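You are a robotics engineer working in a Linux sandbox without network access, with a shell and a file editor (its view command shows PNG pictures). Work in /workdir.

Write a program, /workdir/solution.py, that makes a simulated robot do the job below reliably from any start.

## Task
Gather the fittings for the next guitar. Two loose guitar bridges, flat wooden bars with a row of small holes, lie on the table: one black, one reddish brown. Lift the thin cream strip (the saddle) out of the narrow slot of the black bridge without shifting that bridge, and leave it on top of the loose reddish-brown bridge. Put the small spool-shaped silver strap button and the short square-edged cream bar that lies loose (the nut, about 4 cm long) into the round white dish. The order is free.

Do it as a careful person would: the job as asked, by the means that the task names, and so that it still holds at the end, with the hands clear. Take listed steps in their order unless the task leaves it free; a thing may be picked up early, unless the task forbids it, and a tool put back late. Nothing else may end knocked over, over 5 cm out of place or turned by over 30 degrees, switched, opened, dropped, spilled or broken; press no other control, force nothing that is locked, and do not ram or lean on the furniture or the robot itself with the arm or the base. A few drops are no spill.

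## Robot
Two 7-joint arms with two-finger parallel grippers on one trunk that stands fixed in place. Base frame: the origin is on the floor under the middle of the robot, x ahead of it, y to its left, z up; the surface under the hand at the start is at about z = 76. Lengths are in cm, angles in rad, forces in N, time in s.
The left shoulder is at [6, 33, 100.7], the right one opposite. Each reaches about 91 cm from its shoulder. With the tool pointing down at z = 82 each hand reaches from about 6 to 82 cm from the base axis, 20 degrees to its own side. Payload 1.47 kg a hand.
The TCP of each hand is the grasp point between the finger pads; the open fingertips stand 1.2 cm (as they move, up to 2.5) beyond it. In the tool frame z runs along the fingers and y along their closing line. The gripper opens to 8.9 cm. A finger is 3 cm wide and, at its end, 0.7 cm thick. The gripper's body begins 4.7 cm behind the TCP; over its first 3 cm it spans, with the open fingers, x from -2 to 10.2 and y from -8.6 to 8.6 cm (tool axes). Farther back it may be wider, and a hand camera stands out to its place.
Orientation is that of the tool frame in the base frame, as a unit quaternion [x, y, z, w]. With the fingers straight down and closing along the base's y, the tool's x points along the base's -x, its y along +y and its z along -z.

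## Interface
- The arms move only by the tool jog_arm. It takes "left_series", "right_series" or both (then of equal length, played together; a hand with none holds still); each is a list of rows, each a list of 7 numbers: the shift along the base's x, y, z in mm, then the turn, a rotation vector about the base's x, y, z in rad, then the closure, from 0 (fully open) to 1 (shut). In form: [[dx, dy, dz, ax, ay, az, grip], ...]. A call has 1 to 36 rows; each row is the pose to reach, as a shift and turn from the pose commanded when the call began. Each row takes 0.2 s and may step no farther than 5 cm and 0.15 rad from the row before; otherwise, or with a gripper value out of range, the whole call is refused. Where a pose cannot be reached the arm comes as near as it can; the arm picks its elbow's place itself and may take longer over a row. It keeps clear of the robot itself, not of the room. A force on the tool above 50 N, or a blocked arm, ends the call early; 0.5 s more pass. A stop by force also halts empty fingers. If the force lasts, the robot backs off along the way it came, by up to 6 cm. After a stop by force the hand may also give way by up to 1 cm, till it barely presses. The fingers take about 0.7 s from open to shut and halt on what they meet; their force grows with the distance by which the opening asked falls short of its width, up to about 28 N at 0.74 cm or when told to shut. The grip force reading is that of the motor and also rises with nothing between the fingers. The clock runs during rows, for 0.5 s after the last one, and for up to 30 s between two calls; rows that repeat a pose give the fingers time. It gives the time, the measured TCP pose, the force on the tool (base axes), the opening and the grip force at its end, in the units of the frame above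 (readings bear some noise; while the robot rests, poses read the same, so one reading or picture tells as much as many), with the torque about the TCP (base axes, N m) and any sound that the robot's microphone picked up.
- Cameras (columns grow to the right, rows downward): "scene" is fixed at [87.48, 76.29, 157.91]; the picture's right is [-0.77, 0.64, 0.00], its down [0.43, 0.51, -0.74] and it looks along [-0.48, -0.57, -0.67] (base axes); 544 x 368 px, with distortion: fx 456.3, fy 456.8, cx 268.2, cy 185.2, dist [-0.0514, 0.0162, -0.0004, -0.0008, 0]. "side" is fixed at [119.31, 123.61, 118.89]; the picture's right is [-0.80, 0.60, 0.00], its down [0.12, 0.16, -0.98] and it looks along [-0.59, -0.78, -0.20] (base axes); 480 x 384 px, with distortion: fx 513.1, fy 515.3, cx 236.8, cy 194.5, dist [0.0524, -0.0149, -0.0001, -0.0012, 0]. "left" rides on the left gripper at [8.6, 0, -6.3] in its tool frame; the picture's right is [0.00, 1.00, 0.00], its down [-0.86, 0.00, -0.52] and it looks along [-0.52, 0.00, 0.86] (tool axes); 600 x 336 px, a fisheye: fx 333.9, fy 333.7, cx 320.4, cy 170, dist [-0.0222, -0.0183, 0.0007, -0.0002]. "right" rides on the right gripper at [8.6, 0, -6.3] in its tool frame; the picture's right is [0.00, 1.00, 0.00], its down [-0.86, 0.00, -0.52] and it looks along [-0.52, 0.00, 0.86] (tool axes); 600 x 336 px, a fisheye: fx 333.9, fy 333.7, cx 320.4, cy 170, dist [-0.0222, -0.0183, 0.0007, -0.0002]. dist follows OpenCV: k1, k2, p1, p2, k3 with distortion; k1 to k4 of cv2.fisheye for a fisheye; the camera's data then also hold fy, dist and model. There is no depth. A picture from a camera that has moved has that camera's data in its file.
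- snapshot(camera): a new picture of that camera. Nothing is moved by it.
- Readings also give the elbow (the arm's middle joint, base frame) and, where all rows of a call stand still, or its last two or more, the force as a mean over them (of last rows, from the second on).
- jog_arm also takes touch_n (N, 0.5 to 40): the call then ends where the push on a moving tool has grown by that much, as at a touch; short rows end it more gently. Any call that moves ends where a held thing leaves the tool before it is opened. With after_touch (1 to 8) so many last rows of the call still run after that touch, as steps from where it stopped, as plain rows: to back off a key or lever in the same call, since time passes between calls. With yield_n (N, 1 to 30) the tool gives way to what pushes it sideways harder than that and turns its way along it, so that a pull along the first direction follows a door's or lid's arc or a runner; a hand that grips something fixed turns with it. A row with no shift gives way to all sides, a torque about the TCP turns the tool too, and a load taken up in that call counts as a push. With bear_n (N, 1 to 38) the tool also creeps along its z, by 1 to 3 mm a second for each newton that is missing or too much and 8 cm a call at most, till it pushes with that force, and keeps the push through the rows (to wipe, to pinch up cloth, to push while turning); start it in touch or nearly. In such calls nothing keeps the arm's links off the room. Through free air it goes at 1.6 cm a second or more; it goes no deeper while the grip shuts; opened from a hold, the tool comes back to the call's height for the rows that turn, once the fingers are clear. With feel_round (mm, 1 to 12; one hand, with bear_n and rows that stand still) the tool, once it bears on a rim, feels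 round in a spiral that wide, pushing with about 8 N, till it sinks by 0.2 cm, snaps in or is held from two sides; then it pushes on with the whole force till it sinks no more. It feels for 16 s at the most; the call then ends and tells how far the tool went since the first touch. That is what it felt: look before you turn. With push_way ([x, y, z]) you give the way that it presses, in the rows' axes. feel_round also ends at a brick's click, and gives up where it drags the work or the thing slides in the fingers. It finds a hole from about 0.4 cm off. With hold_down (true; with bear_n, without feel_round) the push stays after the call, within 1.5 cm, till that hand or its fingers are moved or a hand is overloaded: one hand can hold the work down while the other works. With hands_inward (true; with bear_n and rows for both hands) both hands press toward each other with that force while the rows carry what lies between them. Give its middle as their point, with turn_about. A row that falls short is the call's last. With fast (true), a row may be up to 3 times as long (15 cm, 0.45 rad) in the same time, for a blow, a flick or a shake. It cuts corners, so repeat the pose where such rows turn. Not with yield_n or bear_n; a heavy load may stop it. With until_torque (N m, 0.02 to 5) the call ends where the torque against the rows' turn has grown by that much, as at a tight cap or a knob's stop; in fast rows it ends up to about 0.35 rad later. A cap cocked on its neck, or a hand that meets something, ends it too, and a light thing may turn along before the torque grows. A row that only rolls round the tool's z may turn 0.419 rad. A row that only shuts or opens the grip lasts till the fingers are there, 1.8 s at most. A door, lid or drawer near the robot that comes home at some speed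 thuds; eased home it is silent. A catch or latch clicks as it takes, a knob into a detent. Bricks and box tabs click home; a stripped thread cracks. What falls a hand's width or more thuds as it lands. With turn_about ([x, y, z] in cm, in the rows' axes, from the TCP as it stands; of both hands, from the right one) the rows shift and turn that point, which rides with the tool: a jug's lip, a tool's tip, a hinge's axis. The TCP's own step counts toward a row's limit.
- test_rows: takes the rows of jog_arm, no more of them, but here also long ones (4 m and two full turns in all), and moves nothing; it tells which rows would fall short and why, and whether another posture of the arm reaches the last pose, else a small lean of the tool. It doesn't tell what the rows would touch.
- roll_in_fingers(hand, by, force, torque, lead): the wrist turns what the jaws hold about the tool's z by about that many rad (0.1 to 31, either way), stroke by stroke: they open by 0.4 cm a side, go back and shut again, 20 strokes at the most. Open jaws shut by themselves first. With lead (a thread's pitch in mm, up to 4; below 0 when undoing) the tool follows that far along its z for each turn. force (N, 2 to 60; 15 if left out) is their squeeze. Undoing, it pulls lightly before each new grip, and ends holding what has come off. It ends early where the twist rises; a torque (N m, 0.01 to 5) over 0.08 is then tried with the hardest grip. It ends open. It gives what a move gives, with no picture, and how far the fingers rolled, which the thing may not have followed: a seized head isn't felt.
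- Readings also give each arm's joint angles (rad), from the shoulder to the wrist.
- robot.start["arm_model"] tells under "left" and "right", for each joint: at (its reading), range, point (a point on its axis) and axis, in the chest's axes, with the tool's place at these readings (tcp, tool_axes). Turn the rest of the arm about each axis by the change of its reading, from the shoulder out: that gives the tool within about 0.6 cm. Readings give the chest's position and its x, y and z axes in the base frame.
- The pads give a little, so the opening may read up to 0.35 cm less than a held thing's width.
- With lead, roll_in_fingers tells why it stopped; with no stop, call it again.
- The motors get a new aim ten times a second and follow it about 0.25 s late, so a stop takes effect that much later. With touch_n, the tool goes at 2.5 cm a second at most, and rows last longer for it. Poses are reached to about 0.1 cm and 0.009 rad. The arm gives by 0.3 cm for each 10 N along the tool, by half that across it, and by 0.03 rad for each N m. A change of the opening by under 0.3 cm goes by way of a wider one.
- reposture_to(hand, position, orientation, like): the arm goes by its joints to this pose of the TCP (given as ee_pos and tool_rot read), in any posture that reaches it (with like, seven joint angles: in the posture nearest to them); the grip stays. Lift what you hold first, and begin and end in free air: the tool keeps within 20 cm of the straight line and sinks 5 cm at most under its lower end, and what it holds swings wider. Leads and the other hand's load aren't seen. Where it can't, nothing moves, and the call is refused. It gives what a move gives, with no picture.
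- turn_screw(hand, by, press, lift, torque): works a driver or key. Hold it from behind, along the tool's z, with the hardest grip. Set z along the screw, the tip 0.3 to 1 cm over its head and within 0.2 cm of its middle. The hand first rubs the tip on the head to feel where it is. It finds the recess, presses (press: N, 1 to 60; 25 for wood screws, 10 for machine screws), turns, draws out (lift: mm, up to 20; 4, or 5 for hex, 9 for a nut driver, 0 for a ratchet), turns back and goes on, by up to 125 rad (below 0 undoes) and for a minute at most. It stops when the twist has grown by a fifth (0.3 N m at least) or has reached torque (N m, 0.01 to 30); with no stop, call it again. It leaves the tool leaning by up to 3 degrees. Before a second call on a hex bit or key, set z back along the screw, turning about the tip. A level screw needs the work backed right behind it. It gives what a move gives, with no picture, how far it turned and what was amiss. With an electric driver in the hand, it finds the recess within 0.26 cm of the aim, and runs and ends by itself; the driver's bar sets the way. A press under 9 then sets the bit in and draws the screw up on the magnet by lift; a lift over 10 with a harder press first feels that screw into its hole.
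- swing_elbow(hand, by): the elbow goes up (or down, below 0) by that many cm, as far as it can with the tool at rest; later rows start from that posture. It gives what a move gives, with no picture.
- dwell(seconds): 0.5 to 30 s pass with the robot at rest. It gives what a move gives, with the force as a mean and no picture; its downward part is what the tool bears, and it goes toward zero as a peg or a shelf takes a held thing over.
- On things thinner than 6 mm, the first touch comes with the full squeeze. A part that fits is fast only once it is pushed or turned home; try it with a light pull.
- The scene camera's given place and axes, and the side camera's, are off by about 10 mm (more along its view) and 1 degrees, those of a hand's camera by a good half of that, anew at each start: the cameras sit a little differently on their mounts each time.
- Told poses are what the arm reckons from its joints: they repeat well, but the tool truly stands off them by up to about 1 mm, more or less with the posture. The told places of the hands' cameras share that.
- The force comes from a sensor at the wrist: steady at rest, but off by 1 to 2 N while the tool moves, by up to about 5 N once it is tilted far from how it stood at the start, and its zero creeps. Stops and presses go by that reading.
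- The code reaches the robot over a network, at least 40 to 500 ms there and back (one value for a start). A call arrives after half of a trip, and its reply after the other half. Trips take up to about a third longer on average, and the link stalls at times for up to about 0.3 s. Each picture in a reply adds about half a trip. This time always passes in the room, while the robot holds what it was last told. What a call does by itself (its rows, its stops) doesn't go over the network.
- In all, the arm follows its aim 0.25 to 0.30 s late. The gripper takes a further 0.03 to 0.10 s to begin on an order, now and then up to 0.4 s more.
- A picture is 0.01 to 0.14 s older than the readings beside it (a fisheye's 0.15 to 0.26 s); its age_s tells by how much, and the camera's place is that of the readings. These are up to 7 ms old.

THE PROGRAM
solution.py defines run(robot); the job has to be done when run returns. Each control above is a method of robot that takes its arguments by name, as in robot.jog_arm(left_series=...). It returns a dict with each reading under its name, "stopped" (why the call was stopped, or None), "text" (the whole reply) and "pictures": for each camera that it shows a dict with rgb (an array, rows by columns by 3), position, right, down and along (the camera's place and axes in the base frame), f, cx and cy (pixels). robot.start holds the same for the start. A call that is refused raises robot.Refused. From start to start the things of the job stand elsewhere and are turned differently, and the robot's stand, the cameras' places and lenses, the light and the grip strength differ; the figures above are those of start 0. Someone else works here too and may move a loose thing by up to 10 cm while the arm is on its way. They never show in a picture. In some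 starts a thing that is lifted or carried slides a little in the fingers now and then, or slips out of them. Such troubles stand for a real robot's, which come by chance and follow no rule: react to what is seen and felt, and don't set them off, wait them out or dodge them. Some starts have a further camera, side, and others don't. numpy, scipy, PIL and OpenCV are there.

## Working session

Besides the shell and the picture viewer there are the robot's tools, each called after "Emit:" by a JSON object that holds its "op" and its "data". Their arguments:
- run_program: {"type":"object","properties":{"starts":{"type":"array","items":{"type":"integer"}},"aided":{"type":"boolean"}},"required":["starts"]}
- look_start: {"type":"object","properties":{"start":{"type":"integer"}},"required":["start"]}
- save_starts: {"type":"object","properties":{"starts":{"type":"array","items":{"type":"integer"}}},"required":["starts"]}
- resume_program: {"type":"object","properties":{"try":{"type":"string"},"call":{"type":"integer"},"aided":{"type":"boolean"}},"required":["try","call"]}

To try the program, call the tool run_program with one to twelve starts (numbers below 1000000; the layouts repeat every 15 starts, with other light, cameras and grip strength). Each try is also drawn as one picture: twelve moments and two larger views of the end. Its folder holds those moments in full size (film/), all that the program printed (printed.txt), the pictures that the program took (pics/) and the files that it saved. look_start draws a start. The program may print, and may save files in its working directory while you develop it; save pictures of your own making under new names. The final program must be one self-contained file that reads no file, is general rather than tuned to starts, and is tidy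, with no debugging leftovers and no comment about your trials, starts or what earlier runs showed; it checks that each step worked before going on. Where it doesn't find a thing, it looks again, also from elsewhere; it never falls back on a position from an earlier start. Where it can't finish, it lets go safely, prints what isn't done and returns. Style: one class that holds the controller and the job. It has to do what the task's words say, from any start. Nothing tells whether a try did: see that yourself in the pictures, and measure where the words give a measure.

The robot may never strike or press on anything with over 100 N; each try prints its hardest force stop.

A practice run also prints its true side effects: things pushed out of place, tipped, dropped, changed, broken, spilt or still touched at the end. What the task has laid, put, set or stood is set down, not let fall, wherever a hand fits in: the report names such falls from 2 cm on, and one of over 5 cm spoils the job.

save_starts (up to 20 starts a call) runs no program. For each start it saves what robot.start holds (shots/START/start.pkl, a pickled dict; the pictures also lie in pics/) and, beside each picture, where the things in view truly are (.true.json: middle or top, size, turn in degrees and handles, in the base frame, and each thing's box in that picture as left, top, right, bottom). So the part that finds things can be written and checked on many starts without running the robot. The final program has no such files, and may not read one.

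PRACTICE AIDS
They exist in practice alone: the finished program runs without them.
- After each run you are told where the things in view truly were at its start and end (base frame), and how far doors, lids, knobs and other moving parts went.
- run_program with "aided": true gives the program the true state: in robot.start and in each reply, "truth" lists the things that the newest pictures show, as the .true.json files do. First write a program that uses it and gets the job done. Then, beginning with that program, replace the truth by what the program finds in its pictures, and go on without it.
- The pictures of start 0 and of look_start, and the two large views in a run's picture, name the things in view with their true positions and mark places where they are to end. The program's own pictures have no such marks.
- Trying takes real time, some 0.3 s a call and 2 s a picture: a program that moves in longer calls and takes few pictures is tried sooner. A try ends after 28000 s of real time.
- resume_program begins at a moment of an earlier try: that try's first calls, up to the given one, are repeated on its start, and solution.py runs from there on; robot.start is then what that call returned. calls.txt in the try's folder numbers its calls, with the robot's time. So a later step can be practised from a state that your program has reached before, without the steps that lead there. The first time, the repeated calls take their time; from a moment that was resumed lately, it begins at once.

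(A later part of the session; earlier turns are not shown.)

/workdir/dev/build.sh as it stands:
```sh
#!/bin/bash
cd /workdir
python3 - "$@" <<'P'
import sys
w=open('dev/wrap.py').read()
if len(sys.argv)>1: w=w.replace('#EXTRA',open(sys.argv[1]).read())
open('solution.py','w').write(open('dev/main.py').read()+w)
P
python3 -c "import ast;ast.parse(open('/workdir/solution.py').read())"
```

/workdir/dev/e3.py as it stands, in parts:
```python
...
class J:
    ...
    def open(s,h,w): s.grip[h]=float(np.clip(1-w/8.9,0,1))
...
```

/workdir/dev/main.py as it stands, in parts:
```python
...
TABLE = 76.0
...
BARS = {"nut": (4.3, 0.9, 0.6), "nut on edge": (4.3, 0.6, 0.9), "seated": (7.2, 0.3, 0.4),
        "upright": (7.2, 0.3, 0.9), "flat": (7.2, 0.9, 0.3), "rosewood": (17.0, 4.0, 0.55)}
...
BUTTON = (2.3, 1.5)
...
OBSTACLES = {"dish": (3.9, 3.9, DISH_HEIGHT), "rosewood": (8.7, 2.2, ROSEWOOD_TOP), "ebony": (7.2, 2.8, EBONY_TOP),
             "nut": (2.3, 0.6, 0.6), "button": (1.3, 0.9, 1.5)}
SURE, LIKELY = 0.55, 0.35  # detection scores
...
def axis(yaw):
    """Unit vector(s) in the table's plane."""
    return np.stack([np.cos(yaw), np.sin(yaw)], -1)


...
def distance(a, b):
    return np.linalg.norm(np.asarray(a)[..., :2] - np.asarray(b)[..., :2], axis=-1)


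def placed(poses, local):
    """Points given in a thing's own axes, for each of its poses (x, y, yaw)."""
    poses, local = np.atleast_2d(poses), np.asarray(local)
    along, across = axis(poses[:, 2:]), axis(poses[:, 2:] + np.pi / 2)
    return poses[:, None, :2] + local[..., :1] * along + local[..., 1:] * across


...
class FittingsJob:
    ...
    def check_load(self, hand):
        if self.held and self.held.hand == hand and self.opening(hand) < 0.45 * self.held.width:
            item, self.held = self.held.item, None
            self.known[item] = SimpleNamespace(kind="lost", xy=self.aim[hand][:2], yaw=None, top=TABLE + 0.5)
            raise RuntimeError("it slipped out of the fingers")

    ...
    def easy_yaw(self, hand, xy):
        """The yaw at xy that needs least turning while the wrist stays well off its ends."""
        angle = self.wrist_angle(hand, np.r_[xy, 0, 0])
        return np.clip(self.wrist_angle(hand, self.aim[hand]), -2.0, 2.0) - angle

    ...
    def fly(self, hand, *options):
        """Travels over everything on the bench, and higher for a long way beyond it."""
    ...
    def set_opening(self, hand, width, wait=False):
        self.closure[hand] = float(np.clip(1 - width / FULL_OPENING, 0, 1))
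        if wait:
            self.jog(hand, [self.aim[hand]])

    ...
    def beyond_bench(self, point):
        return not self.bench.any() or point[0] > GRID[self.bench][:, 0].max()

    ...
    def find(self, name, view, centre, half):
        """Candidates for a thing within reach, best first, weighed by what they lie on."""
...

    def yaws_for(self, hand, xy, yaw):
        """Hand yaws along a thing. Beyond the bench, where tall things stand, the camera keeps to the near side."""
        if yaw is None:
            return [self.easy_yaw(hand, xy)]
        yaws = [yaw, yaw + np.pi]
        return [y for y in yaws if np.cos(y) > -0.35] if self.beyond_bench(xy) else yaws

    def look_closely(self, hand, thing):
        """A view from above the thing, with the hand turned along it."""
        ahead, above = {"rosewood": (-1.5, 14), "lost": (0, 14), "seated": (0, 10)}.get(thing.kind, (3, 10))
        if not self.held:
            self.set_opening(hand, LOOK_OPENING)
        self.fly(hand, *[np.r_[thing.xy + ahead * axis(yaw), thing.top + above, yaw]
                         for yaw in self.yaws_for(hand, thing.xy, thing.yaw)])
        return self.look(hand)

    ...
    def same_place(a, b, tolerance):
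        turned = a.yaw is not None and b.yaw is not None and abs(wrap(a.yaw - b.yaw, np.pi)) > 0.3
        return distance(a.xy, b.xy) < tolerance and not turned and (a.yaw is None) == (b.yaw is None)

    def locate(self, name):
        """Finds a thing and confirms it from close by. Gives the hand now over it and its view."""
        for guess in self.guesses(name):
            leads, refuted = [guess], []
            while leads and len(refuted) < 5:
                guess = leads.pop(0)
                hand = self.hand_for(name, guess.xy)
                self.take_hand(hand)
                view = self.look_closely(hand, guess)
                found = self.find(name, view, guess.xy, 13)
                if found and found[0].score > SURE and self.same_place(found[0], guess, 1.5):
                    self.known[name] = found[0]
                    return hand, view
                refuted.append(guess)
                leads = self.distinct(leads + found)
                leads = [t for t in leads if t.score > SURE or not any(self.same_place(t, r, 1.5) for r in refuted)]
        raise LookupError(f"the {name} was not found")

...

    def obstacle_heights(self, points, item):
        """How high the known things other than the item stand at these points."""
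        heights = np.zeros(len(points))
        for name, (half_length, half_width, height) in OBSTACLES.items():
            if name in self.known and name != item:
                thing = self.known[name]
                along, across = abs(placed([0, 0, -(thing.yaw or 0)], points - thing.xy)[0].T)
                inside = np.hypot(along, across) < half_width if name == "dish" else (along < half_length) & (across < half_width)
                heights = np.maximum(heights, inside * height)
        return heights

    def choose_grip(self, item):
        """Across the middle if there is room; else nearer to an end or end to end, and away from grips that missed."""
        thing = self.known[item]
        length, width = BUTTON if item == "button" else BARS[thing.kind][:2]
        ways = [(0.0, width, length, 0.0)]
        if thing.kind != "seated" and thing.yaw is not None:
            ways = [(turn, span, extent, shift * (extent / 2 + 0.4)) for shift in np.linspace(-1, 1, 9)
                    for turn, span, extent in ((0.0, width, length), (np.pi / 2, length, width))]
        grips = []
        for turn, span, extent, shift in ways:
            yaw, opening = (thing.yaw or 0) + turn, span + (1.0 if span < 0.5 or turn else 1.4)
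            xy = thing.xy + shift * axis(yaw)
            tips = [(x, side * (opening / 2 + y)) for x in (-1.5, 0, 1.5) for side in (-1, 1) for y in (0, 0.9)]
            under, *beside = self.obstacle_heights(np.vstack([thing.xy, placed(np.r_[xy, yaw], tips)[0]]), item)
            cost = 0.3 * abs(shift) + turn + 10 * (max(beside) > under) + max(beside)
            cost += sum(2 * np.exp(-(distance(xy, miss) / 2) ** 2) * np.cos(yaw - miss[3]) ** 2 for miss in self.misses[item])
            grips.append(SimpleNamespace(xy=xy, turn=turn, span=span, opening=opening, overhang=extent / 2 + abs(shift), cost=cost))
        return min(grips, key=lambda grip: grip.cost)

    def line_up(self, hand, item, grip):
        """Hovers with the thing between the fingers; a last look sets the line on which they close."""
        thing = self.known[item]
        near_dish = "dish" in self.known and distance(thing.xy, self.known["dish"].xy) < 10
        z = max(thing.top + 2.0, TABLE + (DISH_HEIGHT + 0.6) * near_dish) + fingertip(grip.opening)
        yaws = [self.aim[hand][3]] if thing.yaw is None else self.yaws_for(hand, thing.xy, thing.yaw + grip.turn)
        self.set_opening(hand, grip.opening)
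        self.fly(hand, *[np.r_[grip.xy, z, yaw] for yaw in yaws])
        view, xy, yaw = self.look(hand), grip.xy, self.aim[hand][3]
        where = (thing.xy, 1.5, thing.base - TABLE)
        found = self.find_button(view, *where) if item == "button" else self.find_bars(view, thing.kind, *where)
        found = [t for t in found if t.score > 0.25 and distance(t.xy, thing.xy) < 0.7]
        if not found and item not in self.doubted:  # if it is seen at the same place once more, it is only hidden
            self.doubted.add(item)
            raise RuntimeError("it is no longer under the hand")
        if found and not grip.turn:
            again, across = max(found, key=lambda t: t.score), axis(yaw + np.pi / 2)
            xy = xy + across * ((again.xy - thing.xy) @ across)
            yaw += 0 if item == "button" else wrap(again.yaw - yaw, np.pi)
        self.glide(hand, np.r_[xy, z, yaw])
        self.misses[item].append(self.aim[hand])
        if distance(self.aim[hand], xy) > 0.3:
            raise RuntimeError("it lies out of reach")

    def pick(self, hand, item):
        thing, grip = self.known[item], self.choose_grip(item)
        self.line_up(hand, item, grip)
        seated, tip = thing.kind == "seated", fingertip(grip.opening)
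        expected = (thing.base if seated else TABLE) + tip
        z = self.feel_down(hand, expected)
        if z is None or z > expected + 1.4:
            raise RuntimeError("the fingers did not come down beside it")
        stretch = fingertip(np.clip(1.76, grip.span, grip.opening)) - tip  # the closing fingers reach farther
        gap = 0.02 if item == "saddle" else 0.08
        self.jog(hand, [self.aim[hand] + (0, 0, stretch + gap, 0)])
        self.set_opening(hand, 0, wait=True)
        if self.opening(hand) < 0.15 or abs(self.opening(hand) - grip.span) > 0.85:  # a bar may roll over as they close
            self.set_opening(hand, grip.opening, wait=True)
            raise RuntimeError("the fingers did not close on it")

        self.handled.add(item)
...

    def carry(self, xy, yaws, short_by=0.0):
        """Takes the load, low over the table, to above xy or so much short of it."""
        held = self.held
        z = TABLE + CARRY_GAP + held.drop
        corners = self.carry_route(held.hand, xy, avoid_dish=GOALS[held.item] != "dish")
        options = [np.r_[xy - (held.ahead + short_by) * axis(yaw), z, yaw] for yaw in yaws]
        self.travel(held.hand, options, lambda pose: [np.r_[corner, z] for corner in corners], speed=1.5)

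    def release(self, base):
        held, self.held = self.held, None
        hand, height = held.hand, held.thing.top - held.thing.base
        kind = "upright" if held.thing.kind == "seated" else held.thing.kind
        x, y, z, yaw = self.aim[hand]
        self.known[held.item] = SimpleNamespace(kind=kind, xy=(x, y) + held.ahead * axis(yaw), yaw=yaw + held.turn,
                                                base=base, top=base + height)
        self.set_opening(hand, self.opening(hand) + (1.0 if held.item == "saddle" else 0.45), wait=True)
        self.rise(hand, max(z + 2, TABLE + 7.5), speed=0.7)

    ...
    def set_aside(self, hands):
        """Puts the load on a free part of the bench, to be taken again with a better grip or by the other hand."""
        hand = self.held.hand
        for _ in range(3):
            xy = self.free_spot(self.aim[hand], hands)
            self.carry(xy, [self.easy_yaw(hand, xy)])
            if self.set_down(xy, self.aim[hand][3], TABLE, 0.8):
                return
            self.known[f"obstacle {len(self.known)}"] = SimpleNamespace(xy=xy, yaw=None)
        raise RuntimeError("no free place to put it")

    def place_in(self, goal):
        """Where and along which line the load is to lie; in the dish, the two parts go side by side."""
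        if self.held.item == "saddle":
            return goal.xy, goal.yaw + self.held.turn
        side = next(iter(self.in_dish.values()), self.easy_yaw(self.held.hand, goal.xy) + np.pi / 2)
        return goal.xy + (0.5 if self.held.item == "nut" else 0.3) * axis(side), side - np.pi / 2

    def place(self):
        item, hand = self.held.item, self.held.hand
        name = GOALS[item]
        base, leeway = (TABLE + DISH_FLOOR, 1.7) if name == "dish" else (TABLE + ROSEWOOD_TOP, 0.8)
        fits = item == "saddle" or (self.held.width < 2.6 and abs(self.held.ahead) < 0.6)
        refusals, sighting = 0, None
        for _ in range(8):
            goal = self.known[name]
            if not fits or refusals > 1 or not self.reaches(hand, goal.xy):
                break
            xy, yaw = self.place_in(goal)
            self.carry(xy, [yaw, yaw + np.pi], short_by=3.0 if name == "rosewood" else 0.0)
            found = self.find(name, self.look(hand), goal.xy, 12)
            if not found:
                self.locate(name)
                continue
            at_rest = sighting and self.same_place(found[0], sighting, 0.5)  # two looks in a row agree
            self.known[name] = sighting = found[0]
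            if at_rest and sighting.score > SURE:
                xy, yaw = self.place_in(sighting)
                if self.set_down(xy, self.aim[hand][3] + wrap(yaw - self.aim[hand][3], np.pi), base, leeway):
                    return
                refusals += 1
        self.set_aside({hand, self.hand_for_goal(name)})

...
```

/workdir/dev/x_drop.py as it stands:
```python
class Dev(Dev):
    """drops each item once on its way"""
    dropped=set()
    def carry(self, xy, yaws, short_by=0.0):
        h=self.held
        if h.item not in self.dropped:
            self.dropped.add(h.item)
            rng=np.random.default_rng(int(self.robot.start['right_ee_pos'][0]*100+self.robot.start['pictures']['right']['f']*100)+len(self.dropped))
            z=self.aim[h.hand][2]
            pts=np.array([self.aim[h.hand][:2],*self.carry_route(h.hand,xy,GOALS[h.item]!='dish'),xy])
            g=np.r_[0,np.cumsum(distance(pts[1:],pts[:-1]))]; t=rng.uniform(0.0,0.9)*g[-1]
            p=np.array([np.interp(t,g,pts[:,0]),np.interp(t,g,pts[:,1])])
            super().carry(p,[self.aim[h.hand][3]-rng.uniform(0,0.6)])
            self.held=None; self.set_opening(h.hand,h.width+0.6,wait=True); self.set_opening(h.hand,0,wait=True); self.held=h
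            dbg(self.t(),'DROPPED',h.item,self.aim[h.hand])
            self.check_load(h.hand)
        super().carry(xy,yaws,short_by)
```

View /tmp/m.png

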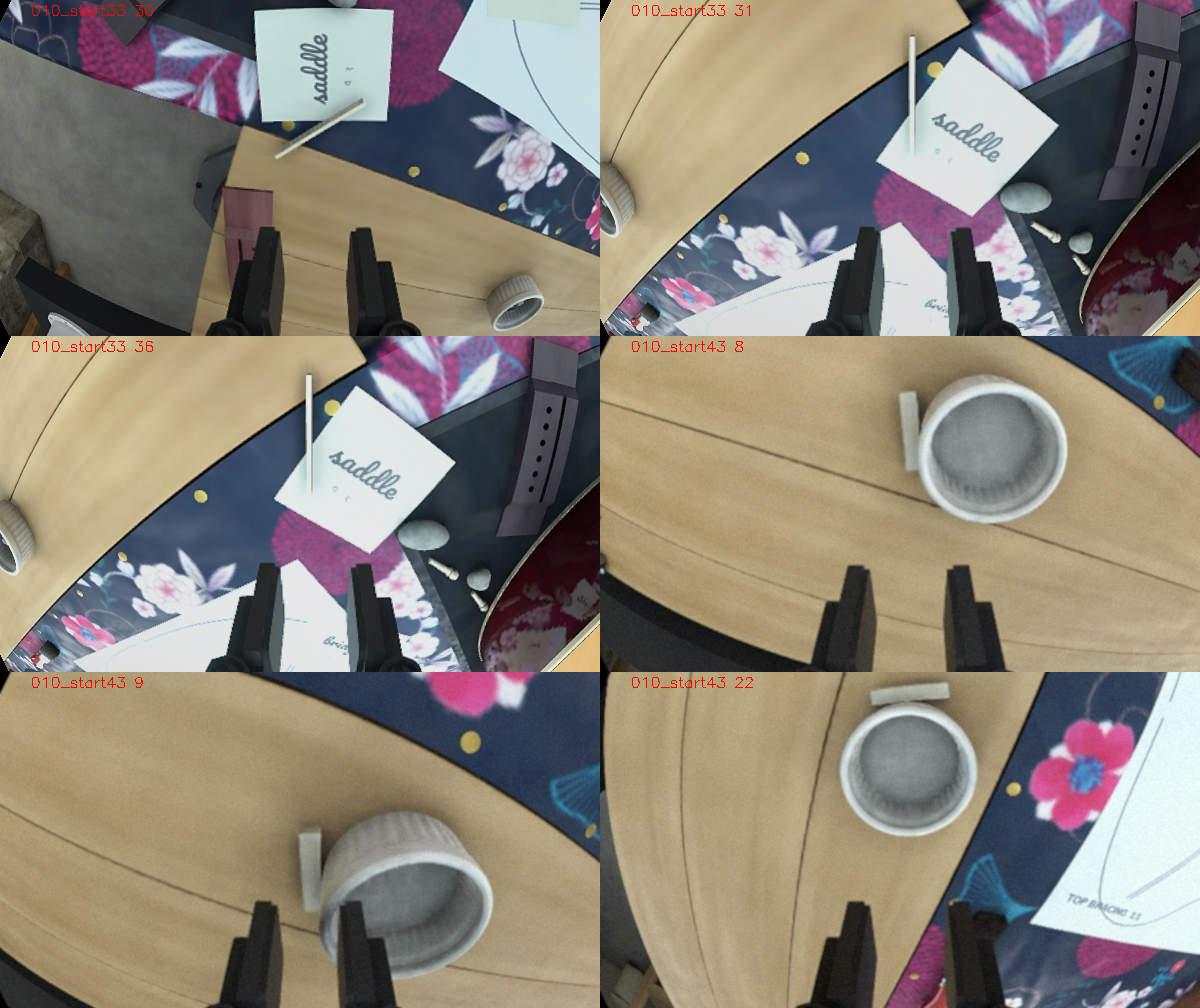

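```bash
cd /workdir && cp dev/main.py dev/main_v2.py && python3 - <<'P'
s=open('dev/main.py').read()
def rep(a,b):
    global s
    assert s.count(a)==1,(s.count(a),a)
    s=s.replace(a,b)

# second look from across
rep('''    def look_closely(self, hand, thing):
        """A view from above the thing, with the hand turned along it."""
''','''    def look_closely(self, hand, thing, turn):
        """A view from above the thing, with the hand turned so much from its length."""
''')
rep('''        self.fly(hand, *[np.r_[thing.xy + ahead * axis(yaw), thing.top + above, yaw]
                         for yaw in self.yaws_for(hand, thing.xy, thing.yaw)])
''','''        self.fly(hand, *[np.r_[thing.xy + ahead * axis(yaw), thing.top + above, yaw]
                         for yaw in self.yaws_for(hand, thing, turn)])
''')
rep('''    def yaws_for(self, hand, xy, yaw):
        """Hand yaws along a thing. Beyond the bench, where tall things stand, the camera keeps to the near side."""
        if yaw is None:
            return [self.easy_yaw(hand, xy)]
        yaws = [yaw, yaw + np.pi]
        return [y for y in yaws if np.cos(y) > -0.35] if self.beyond_bench(xy) else yaws
''','''    def yaws_for(self, hand, thing, turn):
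        """Hand yaws over a thing. Beyond the bench, where tall things stand, the camera keeps to the near side."""
        if thing.yaw is None:
            return [self.easy_yaw(hand, thing.xy)]
        yaws = [thing.yaw + turn, thing.yaw + turn + np.pi]
        return [yaw for yaw in yaws if np.cos(yaw) > -0.35] if self.beyond_bench(thing.xy) else yaws
''')
rep('''        yaws = [self.aim[hand][3]] if thing.yaw is None else self.yaws_for(hand, thing.xy, thing.yaw + grip.turn)
        self.set_opening(hand, grip.opening)
        self.fly(hand, *[np.r_[grip.xy, z, yaw] for yaw in yaws])
''','''        yaws = [grip.yaw] if thing.yaw is None else self.yaws_for(hand, thing, grip.turn)
        self.set_opening(hand, grip.opening)
        self.fly(hand, *[np.r_[grip.xy, z, yaw] for yaw in yaws])
''')
rep('''                view = self.look_closely(hand, guess)
                found = self.find(name, view, guess.xy, 13)
                if found and found[0].score > SURE and self.same_place(found[0], guess, 1.5):
''','''                for turn in (0, np.pi / 2):  # a pale bar on a pale ground shows better from the side
                    view = self.look_closely(hand, guess, turn)
                    found = self.find(name, view, guess.xy, 13)
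                    sure = bool(found) and found[0].score > SURE
                    if sure or guess.score < SURE:
                        break
                if sure and self.same_place(found[0], guess, 1.5):
''')
rep('''SimpleNamespace(kind="lost", xy=self.aim[hand][:2], yaw=None, top=TABLE + 0.5)''',
    '''SimpleNamespace(kind="lost", xy=self.aim[hand][:2], yaw=None, top=TABLE + 0.5, score=0)''')
rep('''                                                base=base, top=base + height)''','''                                                base=base, top=base + height, score=0)''')

# grips
a=s.index('    def choose_grip('); b=s.index('    def line_up(')
s=s[:a]+'''    def choose_grip(self, hand, item):
        """Across the middle if there is room; else nearer to an end or end to end, and away from grips that missed."""
        thing = self.known[item]
        length, width = BUTTON if item == "button" else BARS[thing.kind][:2]
        if thing.kind == "seated":
            ways = [(0.0, width, length, 0.0)]
        elif thing.yaw is None:
            ways = [(turn, width, width, 0.0) for turn in np.linspace(-1.2, 1.2, 5)]
        else:
            ways = [(turn, span, extent, shift * max(1.3, extent / 2 + 0.4)) for shift in np.linspace(-1, 1, 9)
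                    for turn, span, extent in ((0.0, width, length), (np.pi / 2, length, width))]
        ground = self.obstacle_heights([thing.xy], ("rosewood", "ebony"))[0]
        grips = []
        for turn, span, extent, shift in ways:
            yaw = turn + (self.aim[hand][3] if thing.yaw is None else thing.yaw)
            opening = span + (1.0 if thing.kind == "seated" or span > width else 1.4)
            xy = thing.xy + shift * axis(yaw)
            tips = [(x, side * (opening / 2 + y)) for x in (-1.5, 0, 1.5) for side in (-1, 1) for y in (0, 0.9)]
            beside = self.obstacle_heights(placed(np.r_[xy, yaw], tips)[0], OBSTACLES.keys() - {item})
            cost = 0.3 * abs(shift) + abs(turn) + 10 * (beside.max() > ground) + beside.max() + 10 * beside.mean()
            cost += sum(2 * np.exp(-(distance(xy, miss) / 2) ** 2) * np.cos(yaw - miss[3]) ** 2 for miss in self.misses[item])
            grips.append(SimpleNamespace(xy=xy, yaw=yaw, turn=turn, span=span, opening=opening, ground=ground,
                                         overhang=extent / 2 + abs(shift), cost=cost))
        return min(grips, key=lambda grip: grip.cost)

'''+s[b:]
rep('''    def obstacle_heights(self, points, item):
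        """How high the known things other than the item stand at these points."""
        heights = np.zeros(len(points))
        for name, (half_length, half_width, height) in OBSTACLES.items():
            if name in self.known and name != item:
                thing = self.known[name]
                along, across = abs(placed([0, 0, -(thing.yaw or 0)], points - thing.xy)[0].T)
                inside = np.hypot(along, across) < half_width if name == "dish" else (along < half_length) & (across < half_width)
                heights = np.maximum(heights, inside * height)
        return heights
''','''    def obstacle_heights(self, points, names):
        """How high the named things, as far as they are known, stand at these points."""
        heights = np.zeros(len(points))
        for name in self.known.keys() & names:
            thing, (half_length, half_width, height) = self.known[name], OBSTACLES[name]
            along, across = abs(placed([0, 0, -(thing.yaw or 0)], np.array(points) - thing.xy)[0].T)
            if name == "dish":
                along = across = np.hypot(along, across)
            heights = np.maximum(heights, height * ((along < half_length) & (across < half_width)))
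        return heights
''')
rep('self.known[item], self.choose_grip(item)','self.known[item], self.choose_grip(hand, item)')
rep('''        if z is None or z > expected + 1.4:
            raise RuntimeError("the fingers did not come down beside it")
''','''        if z is None or z > expected + grip.ground + min(thing.top - thing.base + 0.2, 1.1):
            raise RuntimeError("the fingers did not come down beside it")
''')
rep('''        if found and not grip.turn:
            again, across''','''        if found and (thing.yaw is None or not grip.turn):
            again, across''')

# placing
rep('''    def carry(self, xy, yaws, short_by=0.0):
        """Takes the load, low over the table, to above xy or so much short of it."""''','''    def carry(self, xy, yaws, short_by):
        """Takes the load, low over the table, till the hand is so much short of xy."""''')
rep('xy - (held.ahead + short_by) * axis(yaw), z, yaw]','xy - short_by * axis(yaw), z, yaw]')
rep('self.carry(xy, [self.easy_yaw(hand, xy)])','self.carry(xy, [self.easy_yaw(hand, xy)], self.held.ahead)')
rep('''        refusals, sighting = 0, None
''','''        refusals, sighting, last_sure = 0, None, self.known[name]
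''')
rep('''            if not found:
                self.locate(name)
                continue
            at_rest = sighting and self.same_place(found[0], sighting, 0.5)  # two looks in a row agree
            self.known[name] = sighting = found[0]
            if at_rest and sighting.score > SURE:
                xy, yaw = self.place_in(sighting)
''','''            if not found or (found[0].score < SURE and not self.same_place(found[0], goal, 1.2)):
                self.locate(name)
                continue
            at_rest = sighting and self.same_place(found[0], sighting, 0.5)  # two looks in a row agree
            self.known[name] = sighting = found[0]
            if at_rest:
                xy, yaw = self.place_in(sighting)
''')
rep('refusals, sighting, last_sure = 0, None, self.known[name]','refusals, sighting = 0, None')
open('dev/main.py','w').write(s)
P
sed -i 's/def carry(self, xy, yaws, short_by=0.0)/def carry(self, xy, yaws, short_by)/; s/super().carry(p,\[self.aim\[h.hand\]\[3\]-rng.uniform(0,0.6)\])/super().carry(p,[self.aim[h.hand][3]-rng.uniform(0,0.6)],0)/' dev/x_drop.py; grep -n "carry(" dev/x_drop.py; sed -n '/def place(self)/,/def hand_for_goal/p' dev/main.py; grep -h "find rosewood" -B1 runs/00[5-8]_*/dev.txt | grep -A1 " place " | grep "find rosewood" | awk '{print $5}' | sort | uniq -c
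```

```text
4:    def carry(self, xy, yaws, short_by):
13:            super().carry(p,[self.aim[h.hand][3]-rng.uniform(0,0.6)],0)
17:        super().carry(xy,yaws,short_by)
    def place(self):
        item, hand = self.held.item, self.held.hand
        name = GOALS[item]
        base, leeway = (TABLE + DISH_FLOOR, 1.7) if name == "dish" else (TABLE + ROSEWOOD_TOP, 0.8)
        fits = item == "saddle" or (self.held.width < 2.6 and abs(self.held.ahead) < 0.6)
        refusals, sighting = 0, None
        for _ in range(8):
            goal = self.known[name]
            if not fits or refusals > 1 or not self.reaches(hand, goal.xy):
                break
            xy, yaw = self.place_in(goal)
            self.carry(xy, [yaw, yaw + np.pi], short_by=3.0 if name == "rosewood" else 0.0)
            found = self.find(name, self.look(hand), goal.xy, 12)
            if not found or (found[0].score < SURE and not self.same_place(found[0], goal, 1.2)):
                self.locate(name)
                continue
            at_rest = sighting and self.same_place(found[0], sighting, 0.5)  # two looks in a row agree
            self.known[name] = sighting = found[0]
            if at_rest:
                xy, yaw = self.place_in(sighting)
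                if self.set_down(xy, self.aim[hand][3] + wrap(yaw - self.aim[hand][3], np.pi), base, leeway):
                    return
                refusals += 1
        self.set_aside({hand, self.hand_for_goal(name)})

    def hand_for_goal(self, name):
     26 0.77
```

```bash
cd /workdir && python3 - <<'P'
s=open('dev/main.py').read()
def rep(a,b):
    global s
    assert s.count(a)==1,(s.count(a),a)
    s=s.replace(a,b)
rep('''            if not found or (found[0].score < SURE and not self.same_place(found[0], goal, 1.2)):
                self.locate(name)
                continue
            at_rest = sighting and self.same_place(found[0], sighting, 0.5)  # two looks in a row agree
            self.known[name] = sighting = found[0]
            if at_rest:
''','''            if found and (found[0].score > SURE or self.same_place(found[0], goal, 1.2)):
                self.known[name] = found[0]
            else:
                self.locate(name)
            earlier, sighting = sighting, self.known[name]
            if earlier and self.same_place(sighting, earlier, 0.5):  # two looks in a row agree: it is at rest
''')
open('dev/main.py','w').write(s)
P
dev/build.sh dev/x_drop.py && echo ok
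```

```text
ok
```

Emit:
{"op": "run_program", "data": {"starts": [33,38,43,32,34,35], "aided": true}}

```text
start 33: the program ran to its end; ended at 306 s after 214 calls; force stops 0; side effects: none; picture: runs/011_start33/film.png
truly, at the start (base frame, cm): bone saddle middle [74.2, 15.3, 77.1], turned -33.0 degrees; rosewood bridge middle [50.6, 2.9, 76.4], turned 16.0 degrees; strap button middle [42.0, -29.0, 76.7], turned -100.0 degrees; glue dish middle [55.0, -27.3, 77.7], turned 33.0 degrees; bone nut middle [60.7, -18.8, 76.3], turned 59.0 degrees; ebony bridge middle [73.9, 14.7, 76.7], turned -33.0 degrees; notebook cover middle [69.0, 57.9, 77.0], turned to -0.0 degrees (shut 0.0, open 170.0); black notebook middle [69.0, 57.9, 76.5], turned 8.0 degrees
truly, at the end (base frame, cm): bone saddle middle [65.5, 2.2, 76.5], turned -34.0 degrees; rosewood bridge middle [50.6, 2.9, 76.4], turned 16.0 degrees; strap button middle [58.2, -33.3, 77.5], turned -137.0 degrees; glue dish middle [58.3, -33.7, 77.7], turned 38.0 degrees; bone nut middle [59.0, -34.5, 77.1], turned 39.0 degrees; ebony bridge middle [73.9, 14.8, 76.7], turned -33.0 degrees; notebook cover middle [69.0, 57.9, 77.0], turned to -0.0 degrees (shut 0.0, open 170.0); glue brush middle [68.5, -54.0, 76.8], turned 92.0 degrees; black notebook middle [69.0, 57.9, 76.5], turned 8.0 degrees; moisture meter key middle [71.6, -75.4, 78.2], slid to -0.0 (shut 0.0, open 0.2); moisture meter middle [72.1, -73.5, 77.1], turned 75.0 degrees; beeswax block middle [82.0, -69.0, 77.0], turned 60.0 degrees
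truly, parts that move: notebook cover turns from 0 (shut) to 170 (open) degrees: -0 at the start, -0 to -0 on the way, -0 at the end; moisture meter key slides from 0 (shut) to 2 (open) mm: -0 at the start, -0 to -0 on the way, -0 at the end
nut: it slipped out of the fingers; trying again
button: it slipped out of the fingers; trying again
saddle: it slipped out of the fingers; trying again
saddle: the left hand fell short of its pose; trying again
saddle: the left hand fell short of its pose; trying again
saddle: the left hand fell short of its pose; trying again
saddle: the left hand fell short of its pose; trying again
saddle: the left hand fell short of its pose; trying again
saddle: the left hand fell short of its pose; trying again
saddle: the left hand fell short of its pose; trying again
saddle: it is no longer under the hand; trying again
saddle: the left hand fell short of its pose; trying again
saddle: the left hand fell short of its pose; trying again
saddle: the left hand fell short of its pose; trying again
saddle: the left hand fell short of its pose; trying again
nut: the left hand fell short of its pose; trying again
nut: the left hand fell short of its pose; trying again
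nut: the left hand fell short of its pose; trying again
nut: the left hand fell short of its pose; trying again
Not done: the saddle is not on the rosewood bridge

start 38: the program ran to its end; ended at 786 s after 462 calls; force stops 0; side effects: none; picture: runs/011_start38/film.png
truly, at the start (base frame, cm): bone saddle middle [69.2, 15.3, 77.1], turned -33.0 degrees; rosewood bridge middle [52.8, -16.6, 76.4], turned -159.0 degrees; strap button middle [45.4, -24.1, 76.7], turned -143.0 degrees; glue dish middle [53.0, -28.5, 77.7], turned -87.0 degrees; bone nut middle [50.1, -6.5, 76.3], turned 41.0 degrees; ebony bridge middle [68.9, 14.7, 76.7], turned -33.0 degrees; notebook cover middle [64.0, 57.9, 77.0], turned to -0.0 degrees (shut 0.0, open 170.0); black notebook middle [64.0, 57.9, 76.5], turned 8.0 degrees
truly, at the end (base frame, cm): bone saddle middle [51.9, -5.1, 76.1], turned -106.0 degrees; rosewood bridge middle [56.6, -17.6, 76.4], turned -153.0 degrees; strap button middle [53.3, -28.4, 77.9], turned -72.0 degrees; glue dish middle [53.1, -28.5, 77.7], turned -87.0 degrees; bone nut middle [53.2, -29.4, 77.1], turned 17.0 degrees; ebony bridge middle [68.8, 14.7, 76.7], turned -34.0 degrees; notebook cover middle [64.0, 57.9, 77.0], turned to -0.0 degrees (shut 0.0, open 170.0); glue brush middle [63.5, -54.0, 76.8], turned 92.0 degrees; black notebook middle [64.0, 57.9, 76.5], turned 8.0 degrees; moisture meter key middle [66.6, -75.4, 78.2], slid to -0.0 (shut 0.0, open 0.2); moisture meter middle [67.1, -73.5, 77.1], turned 75.0 degrees; beeswax block middle [77.0, -69.0, 77.0], turned 60.0 degrees; felt buffing block middle [77.0, -79.0, 77.5], turned 20.0 degrees
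truly, parts that move: notebook cover turns from 0 (shut) to 170 (open) degrees: -0 at the start, -0 to -0 on the way, -0 at the end; moisture meter key slides from 0 (shut) to 2 (open) mm: -0 at the start, -0 to -0 on the way, -0 at the end
nut: it slipped out of the fingers; trying again
button: it slipped out of the fingers; trying again
saddle: it slipped out of the fingers; trying again
saddle: it slipped out of the fingers; trying again
saddle: the fingers did not close on it; trying again
Not done: the saddle is not on the rosewood bridge

start 43: the program ran to its end; ended at 509 s after 286 calls; force stops 0; side effects: none; picture: runs/011_start43/film.png
truly, at the start (base frame, cm): bone saddle middle [69.2, 20.3, 77.1], turned -33.0 degrees; rosewood bridge middle [43.8, 1.5, 76.4], turned -2.0 degrees; strap button middle [28.4, 1.9, 76.7], turned -21.0 degrees; glue dish middle [53.1, -31.2, 77.7], turned 159.0 degrees; bone nut middle [38.0, -5.6, 76.3], turned 167.0 degrees; ebony bridge middle [68.9, 19.7, 76.7], turned -33.0 degrees; notebook cover middle [64.0, 62.9, 77.0], turned to -0.0 degrees (shut 0.0, open 170.0); black notebook middle [64.0, 62.9, 76.5], turned 8.0 degrees
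truly, at the end (base frame, cm): bone saddle middle [44.2, 1.5, 77.0], turned 178.0 degrees; rosewood bridge middle [43.8, 1.5, 76.4], turned -2.0 degrees; strap button middle [53.4, -31.0, 77.5], turned -13.0 degrees; glue dish middle [53.2, -31.0, 77.7], turned 160.0 degrees; bone nut middle [53.0, -32.1, 77.1], turned 166.0 degrees; ebony bridge middle [68.9, 19.8, 76.7], turned -34.0 degrees; notebook cover middle [64.0, 62.9, 77.0], turned to -0.0 degrees (shut 0.0, open 170.0); black notebook middle [64.0, 62.9, 76.5], turned 8.0 degrees; moisture meter key middle [66.6, -70.4, 78.2], slid to -0.0 (shut 0.0, open 0.2); moisture meter middle [67.1, -68.5, 77.1], turned 75.0 degrees; glue brush middle [63.5, -49.0, 76.8], turned 92.0 degrees; beeswax block middle [77.0, -64.0, 77.0], turned 60.0 degrees; felt buffing block middle [77.0, -74.0, 77.5], turned 20.0 degrees
truly, parts that move: notebook cover turns from 0 (shut) to 170 (open) degrees: -0 at the start, -0 to -0 on the way, -0 at the end; moisture meter key slides from 0 (shut) to 2 (open) mm: -0 at the start, -0 to -0 on the way, -0 at the end
nut: it slipped out of the fingers; trying again
button: it slipped out of the fingers; trying again
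saddle: it slipped out of the fingers; trying again
saddle: the fingers did not close on it; trying again
saddle: the fingers did not close on it; trying again
All three fittings are in place.

start 32: the program ran to its end; ended at 583 s after 313 calls; force stops 0; side effects: none; picture: runs/011_start32/film.png
truly, at the start (base frame, cm): bone saddle middle [69.2, 20.3, 77.1], turned -33.0 degrees; rosewood bridge middle [39.3, 8.5, 76.4], turned 166.0 degrees; strap button middle [40.9, -7.4, 76.7], turned 60.0 degrees; glue dish middle [33.5, -24.8, 77.7], turned -174.0 degrees; bone nut middle [48.0, -27.5, 76.3], turned -103.0 degrees; ebony bridge middle [68.9, 19.7, 76.7], turned -33.0 degrees; notebook cover middle [64.0, 62.9, 77.0], turned to -0.0 degrees (shut 0.0, open 170.0); black notebook middle [64.0, 62.9, 76.5], turned 8.0 degrees
truly, at the end (base frame, cm): bone saddle middle [62.3, 7.9, 76.1], turned -51.0 degrees; rosewood bridge middle [39.3, 8.5, 76.4], turned 166.0 degrees; strap button middle [33.1, -24.6, 77.5], turned 55.0 degrees; glue dish middle [33.5, -24.8, 77.7], turned -174.0 degrees; bone nut middle [34.2, -25.3, 77.1], turned -124.0 degrees; ebony bridge middle [68.9, 19.7, 76.7], turned -33.0 degrees; notebook cover middle [64.0, 62.9, 77.0], turned to -0.0 degrees (shut 0.0, open 170.0); black notebook middle [64.0, 62.9, 76.5], turned 8.0 degrees; moisture meter key middle [66.6, -70.4, 78.2], slid to -0.0 (shut 0.0, open 0.2); moisture meter middle [67.1, -68.5, 77.1], turned 75.0 degrees; glue brush middle [63.5, -49.0, 76.8], turned 92.0 degrees; beeswax block middle [77.0, -64.0, 77.0], turned 60.0 degrees; felt buffing block middle [77.0, -74.0, 77.5], turned 20.0 degrees
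truly, parts that move: notebook cover turns from 0 (shut) to 170 (open) degrees: -0 at the start, -0 to -0 on the way, -0 at the end; moisture meter key slides from 0 (shut) to 2 (open) mm: -0 at the start, -0 to -0 on the way, -0 at the end
nut: it slipped out of the fingers; trying again
button: it slipped out of the fingers; trying again
saddle: it slipped out of the fingers; trying again
saddle: the fingers did not close on it; trying again
saddle: the saddle was not found
Not done: the saddle is not on the rosewood bridge

start 34: the program ran to its end; ended at 587 s after 328 calls; force stops 0; side effects: saddle on the floor; saddle was dropped, not set down; picture: runs/011_start34/film.png
truly, at the start (base frame, cm): bone saddle middle [74.2, 20.3, 77.1], turned -33.0 degrees; rosewood bridge middle [55.0, 9.9, 76.4], turned -180.0 degrees; strap button middle [61.4, -14.9, 76.7], turned -126.0 degrees; glue dish middle [54.4, 2.3, 77.7], turned -15.0 degrees; bone nut middle [46.7, -30.9, 76.3], turned 49.0 degrees; ebony bridge middle [73.9, 19.7, 76.7], turned -33.0 degrees; paper note middle [69.8, 8.3, 76.2], its own corners [[67.8, 2.9, 76.0], [74.9, 5.8, 76.1], [71.7, 13.6, 76.3], [64.6, 10.8, 76.0]], 100% lying open
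truly, at the end (base frame, cm): bone saddle middle [88.0, -0.7, 0.1], turned 14.0 degrees; rosewood bridge middle [55.0, 9.9, 76.4], turned -180.0 degrees; strap button middle [54.1, 2.6, 77.5], turned -122.0 degrees; glue dish middle [54.4, 2.3, 77.7], turned -15.0 degrees; bone nut middle [55.2, 1.9, 77.1], turned 64.0 degrees; ebony bridge middle [73.9, 19.7, 76.7], turned -33.0 degrees; notebook cover middle [69.0, 62.9, 77.0], turned to -0.0 degrees (shut 0.0, open 170.0); black notebook middle [69.0, 62.9, 76.5], turned 8.0 degrees; moisture meter key middle [71.6, -70.4, 78.2], slid to -0.0 (shut 0.0, open 0.2); moisture meter middle [72.1, -68.5, 77.1], turned 75.0 degrees; glue brush middle [68.5, -49.0, 76.8], turned 92.0 degrees; beeswax block middle [82.0, -64.0, 77.0], turned 60.0 degrees
truly, parts that move: notebook cover turns from 0 (shut) to 170 (open) degrees: -0 at the start, -0 to -0 on the way, -0 at the end; moisture meter key slides from 0 (shut) to 2 (open) mm: -0 at the start, -0 to -0 on the way, -0 at the end
nut: it slipped out of the fingers; trying again
button: it slipped out of the fingers; trying again
saddle: it slipped out of the fingers; trying again
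saddle: the saddle was not found
Not done: the saddle is not on the rosewood bridge

start 35: the program ran to its end; ended at 334 s after 193 calls; force stops 0; side effects: none; picture: runs/011_start35/film.png
truly, at the start (base frame, cm): bone saddle middle [69.2, 15.3, 77.1], turned -33.0 degrees; rosewood bridge middle [43.2, -2.6, 76.4], turned -109.0 degrees; strap button middle [30.1, -14.7, 76.7], turned 167.0 degrees; glue dish middle [42.1, -25.6, 77.7], turned 15.0 degrees; bone nut middle [55.3, -33.2, 76.3], turned 29.0 degrees; ebony bridge middle [68.9, 14.7, 76.7], turned -33.0 degrees; glue brush middle [63.5, -54.0, 76.8], turned 92.0 degrees; notebook cover middle [64.0, 57.9, 77.0], turned to -0.0 degrees (shut 0.0, open 170.0); black notebook middle [64.0, 57.9, 76.5], turned 8.0 degrees
truly, at the end (base frame, cm): bone saddle middle [43.2, -2.7, 77.3], turned -108.0 degrees; rosewood bridge middle [43.2, -2.6, 76.4], turned -109.0 degrees; strap button middle [42.3, -25.3, 77.5], turned -170.0 degrees; glue dish middle [42.2, -25.7, 77.7], turned 14.0 degrees; bone nut middle [42.6, -26.4, 77.1], turned 10.0 degrees; ebony bridge middle [68.8, 14.7, 76.7], turned -33.0 degrees; notebook cover middle [64.0, 57.9, 77.0], turned to -0.0 degrees (shut 0.0, open 170.0); glue brush middle [63.5, -54.0, 76.8], turned 92.0 degrees; black notebook middle [64.0, 57.9, 76.5], turned 8.0 degrees; moisture meter key middle [66.6, -75.4, 78.2], slid to -0.0 (shut 0.0, open 0.2); moisture meter middle [67.1, -73.5, 77.1], turned 75.0 degrees; beeswax block middle [77.0, -69.0, 77.0], turned 60.0 degrees; felt buffing block middle [77.0, -79.0, 77.5], turned 20.0 degrees
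truly, parts that move: notebook cover turns from 0 (shut) to 170 (open) degrees: -0 at the start, -0 to -0 on the way, -0 at the end; moisture meter key slides from 0 (shut) to 2 (open) mm: -0 at the start, -0 to -0 on the way, -0 at the end
nut: it slipped out of the fingers; trying again
button: it slipped out of the fingers; trying again
saddle: it slipped out of the fingers; trying again
All three fittings are in place.
```

```bash
cd /workdir && for s in 33 34 32; do echo "=== $s"; awk '/DROPPED saddle/{p=1} p' runs/011_start$s/dev.txt | grep -v "find rosewood\|bars upright $\|bars flat $" | cut -c1-260 | head -22; done
```

```text
=== 33
 185.3 DROPPED saddle [65.59  2.09 83.44 -0.6 ]
 192.2    TRUTH bone saddle [74.3, 15.3, 80.9] -33.0 -> [65.5, 2.2, 76.5] -34.0 0
 192.2 look 30 look_closely left [51.68  3.51 90.55 -2.86] q [0.5  0.3  0.09 0.88] w 2.5
         bars upright upright 0.19 [50.21  9.86] err(-16.97,-2.20,-12.9) | upright 0.19 [46.29  9.46] err(-19.98,-4.72,76.8)
 192.2 ARRIVED saddle False
 195.2 look 31 look_closely left [65.59  2.09 90.5  -2.76] q [0.45 0.79 0.04 0.87] w 2.5
         find saddle 31 upright 0.77 [65.85  2.21] err(+0.29,+0.20,0.2)
 202.8 look 32 look_closely left [68.34  0.54 87.4  -0.59] q [ 0.6   1.02 -0.29  2.94] w 2.5
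         find saddle 32 upright 0.44 [65.42  2.15] err(-0.03,-0.09,0.2)
 217.5 look 33 look_closely left [67.52  4.7  87.4  -5.3 ] q [ 0.2   0.87  0.41 -1.58] w 2.5
         find saddle 33 upright 0.74 [65.46  1.97] err(+0.09,-0.21,0.5)
 224.4 look 34 line_up left [65.46  1.97 81.92 -6.87] q [ 0.11  0.96  0.62 -2.99] w 1.66
         bars upright upright 0.29 [65.88  1.53] err(+0.69,-0.34,-33.6) | upright 0.28 [65.38  2.75] err(-0.40,+0.39,-33.7)
 226.3 JOGFAIL RuntimeError('the left hand fell short of its pose') ['deliver', 'pick', 'pick', 'line_up', 'glide'] [65.39  1.86 81.92 -7.46] [65.43  1.92 81.89 -7.18] [-0.147, 1.527, 1.682, 1.122, -1.58, 1.688, -3.061]
 226.3 PICKFAIL saddle RuntimeError('the left hand fell short of its pose') 1.66
 226.3 REPOSTURE left [49.52  2.57 90.55 -6.  ]
 227.6 JOGFAIL RuntimeError('the left hand fell short of its pose') ['travel', 'reposture', 'reposture', 'rise', 'glide'] [ 65.43   1.92 100.    -7.18] [65.42  2.01 83.62 -7.18] [-0.143, 1.496, 1.686, 1.11, -1.555, 1.707, -3.065]
 227.6 REPOSTURE left [49.52  2.57 90.55 -6.  ]
 228.6 JOGFAIL RuntimeError('the left hand fell short of its pose') ['travel', 'reposture', 'reposture', 'rise', 'glide'] [ 65.42   2.01 100.    -7.18] [65.45  2.07 85.11 -7.17] [-0.136, 1.47, 1.691, 1.096, -1.538, 1.723, -3.061]
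 228.6 REPOSTURE left [49.52  2.57 90.55 -6.  ]
 229.6 JOGFAIL RuntimeError('the left hand fell short of its pose') ['travel', 'reposture', 'reposture', 'rise', 'glide'] [ 65.45   2.07 100.    -7.17] [65.49  2.31 86.41 -7.16] [-0.133, 1.447, 1.696, 1.079, -1.52, 1.738, -3.061]
 229.6 REPOSTURE left [49.52  2.57 90.55 -6.  ]
=== 34
 221.5 DROPPED saddle [61.63 10.03 83.44  5.64]
 228.8    TRUTH bone saddle [74.2, 20.3, 80.9] -33.0 -> [88.0, -0.7, 0.1] 14.0 90
 228.8 look 29 look_closely left [56.79 10.02 90.55  3.12] q [ 0.5   0.35 -0.09  0.38] w 2.49
         bars upright upright 0.45 [57.08  2.57] err(-29.21,+10.66,-62.8) | upright 0.30 [49.12  1.33] err(-37.23,+11.37,42.5)
         bars flat flat 0.29 [49.57  2.01] err(-36.63,+11.93,41.3) | flat 0.19 [57.09  1.73] err(-29.40,+9.84,-67.8)
 228.8 ARRIVED saddle False
 231.0 look 30 look_closely left [61.63 10.03 90.5   3.15] q [ 0.47  0.5  -0.09  0.37] w 2.49
         find saddle 30 upright 0.49 [48.43  1.24] err(-37.92,+11.46,-76.5)
 236.5 look 31 look_closely left [47.05  3.91 87.4   2.05] q [ 0.5   0.22  0.13 -0.45] w 2.49
         find saddle 31 upright 0.56 [57.78 -0.01] err(-29.15,+7.98,53.1)
 241.7 look 32 look_closely left [58.95  2.76 87.4   1.17] q [ 0.38  0.57  0.18 -1.39] w 2.49
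         find saddle 32 
 247.9 look 33 look_closely left [55.02  1.16 87.4   2.74] q [ 0.62  0.47 -0.05  0.15] w 2.49
         find saddle 33 upright 0.51 [50.28 -0.12] err(-36.46,+9.69,-34.4) | upright 0.42 [49.77  5.39] err(-35.62,+15.16,66.9)
 251.2 look 34 look_closely left [47.47  0.92 87.4   2.79] q [ 0.69  0.28 -0.04  0.3 ] w 2.49
         find saddle 34 upright 0.36 [58.72 14.77] err(-24.66,+22.09,54.1) | upright 0.36 [55.91 -1.27] err(-31.28,+7.21,-23.1)
 257.6 look 35 look_closely left [50.25  8.35 87.4   1.41] q [ 0.42  0.23  0.09 -1.2 ] w 2.49
         find saddle 35 upright 0.56 [56.74 -1.78] err(-30.60,+6.52,37.8)
 271.6 look 36 survey left [ 62.    18.   100.     5.68] q [ 0.58  0.39 -0.4   2.71] w 2.49
 275.1 look 37 survey left [64.   16.   99.    4.68] q [ 0.46  0.47 -0.24  1.76] w 2.49
 279.4 look 38 survey left [ 58.     6.   101.     3.58] q [ 0.5   0.38 -0.03  0.92] w 2.49
 284.6 look 39 survey left [48.   -2.   98.    4.58] q [ 0.74  0.25 -0.05  2.13] w 2.49
=== 32
 185.5 DROPPED saddle [61.46  7.44 83.44 -0.72]
 193.3    TRUTH bone saddle [69.2, 20.3, 80.9] -33.0 -> [61.2, 6.9, 76.2] -45.0 92
 193.3 look 29 look_closely left [40.72  8.28 90.55 -3.36] q [ 0.57 -0.07  0.05  0.4 ] w 2.48
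         bars upright upright 0.31 [38.35 11.54] err(-19.44,-12.88,48.0) | upright 0.28 [33.67 11.81] err(-22.94,-16.00,36.3)
 193.3 ARRIVED saddle False
 196.8 look 30 look_closely left [61.46  7.44 90.5  -3.17] q [ 0.45  0.53 -0.02  0.39] w 2.48
         find saddle 30 flat 0.74 [61.55  6.86] err(+0.28,+0.22,-0.7)
 205.1 look 31 look_closely left [63.65  4.71 86.8  -0.8 ] q [ 0.72  0.72 -0.38  2.65] w 2.48
         find saddle 31 flat 0.51 [61.54  6.57] err(+0.47,+0.01,-0.3) | flat 0.35 [72.89  4.22] err(+10.16,+6.38,-42.1)
 219.7 look 32 look_closely left [63.7   8.95 86.8  -5.51] q [ 0.12  0.65  0.36 -1.83] w 2.48
         find saddle 32 flat 0.74 [61.15  6.76] err(+0.06,-0.14,0.1)
 234.5 look 33 line_up left [61.15  6.76 81.31 -0.78] q [ 0.72  0.67 -0.34  2.65] w 2.28
         bars flat flat 0.58 [61.23  6.96] err(-0.02,+0.06,-0.4) | flat 0.19 [64.37  8.03] err(+1.44,+3.04,63.4)
 239.7 touch pick [61.29  6.9  78.62 -0.79] off 0.11
         closed 0.0
 242.8 PICKFAIL saddle RuntimeError('the fingers did not close on it') 2.28
 251.6    TRUTH bone saddle [61.2, 6.9, 76.2] -45.0 -> [62.3, 7.9, 76.1] -51.0 90
 251.6 look 34 look_closely left [41.2   8.04 90.55 -3.38] q [ 0.7  -0.05 -0.08  0.38] w 2.48
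         bars upright upright 0.25 [33.05 11.98] err(-21.58,-20.16,39.3) | upright 0.18 [36.24 11.57] err(-19.25,-17.94,52.8)
 251.6 ARRIVED saddle False
 259.6 look 35 look_closely left [63.27  4.64 86.8  -0.78] q [ 0.71  0.71 -0.36  2.67] w 2.48
         find saddle 35 upright 0.38 [72.    4.53] err(+8.72,+5.42,-26.5)
```

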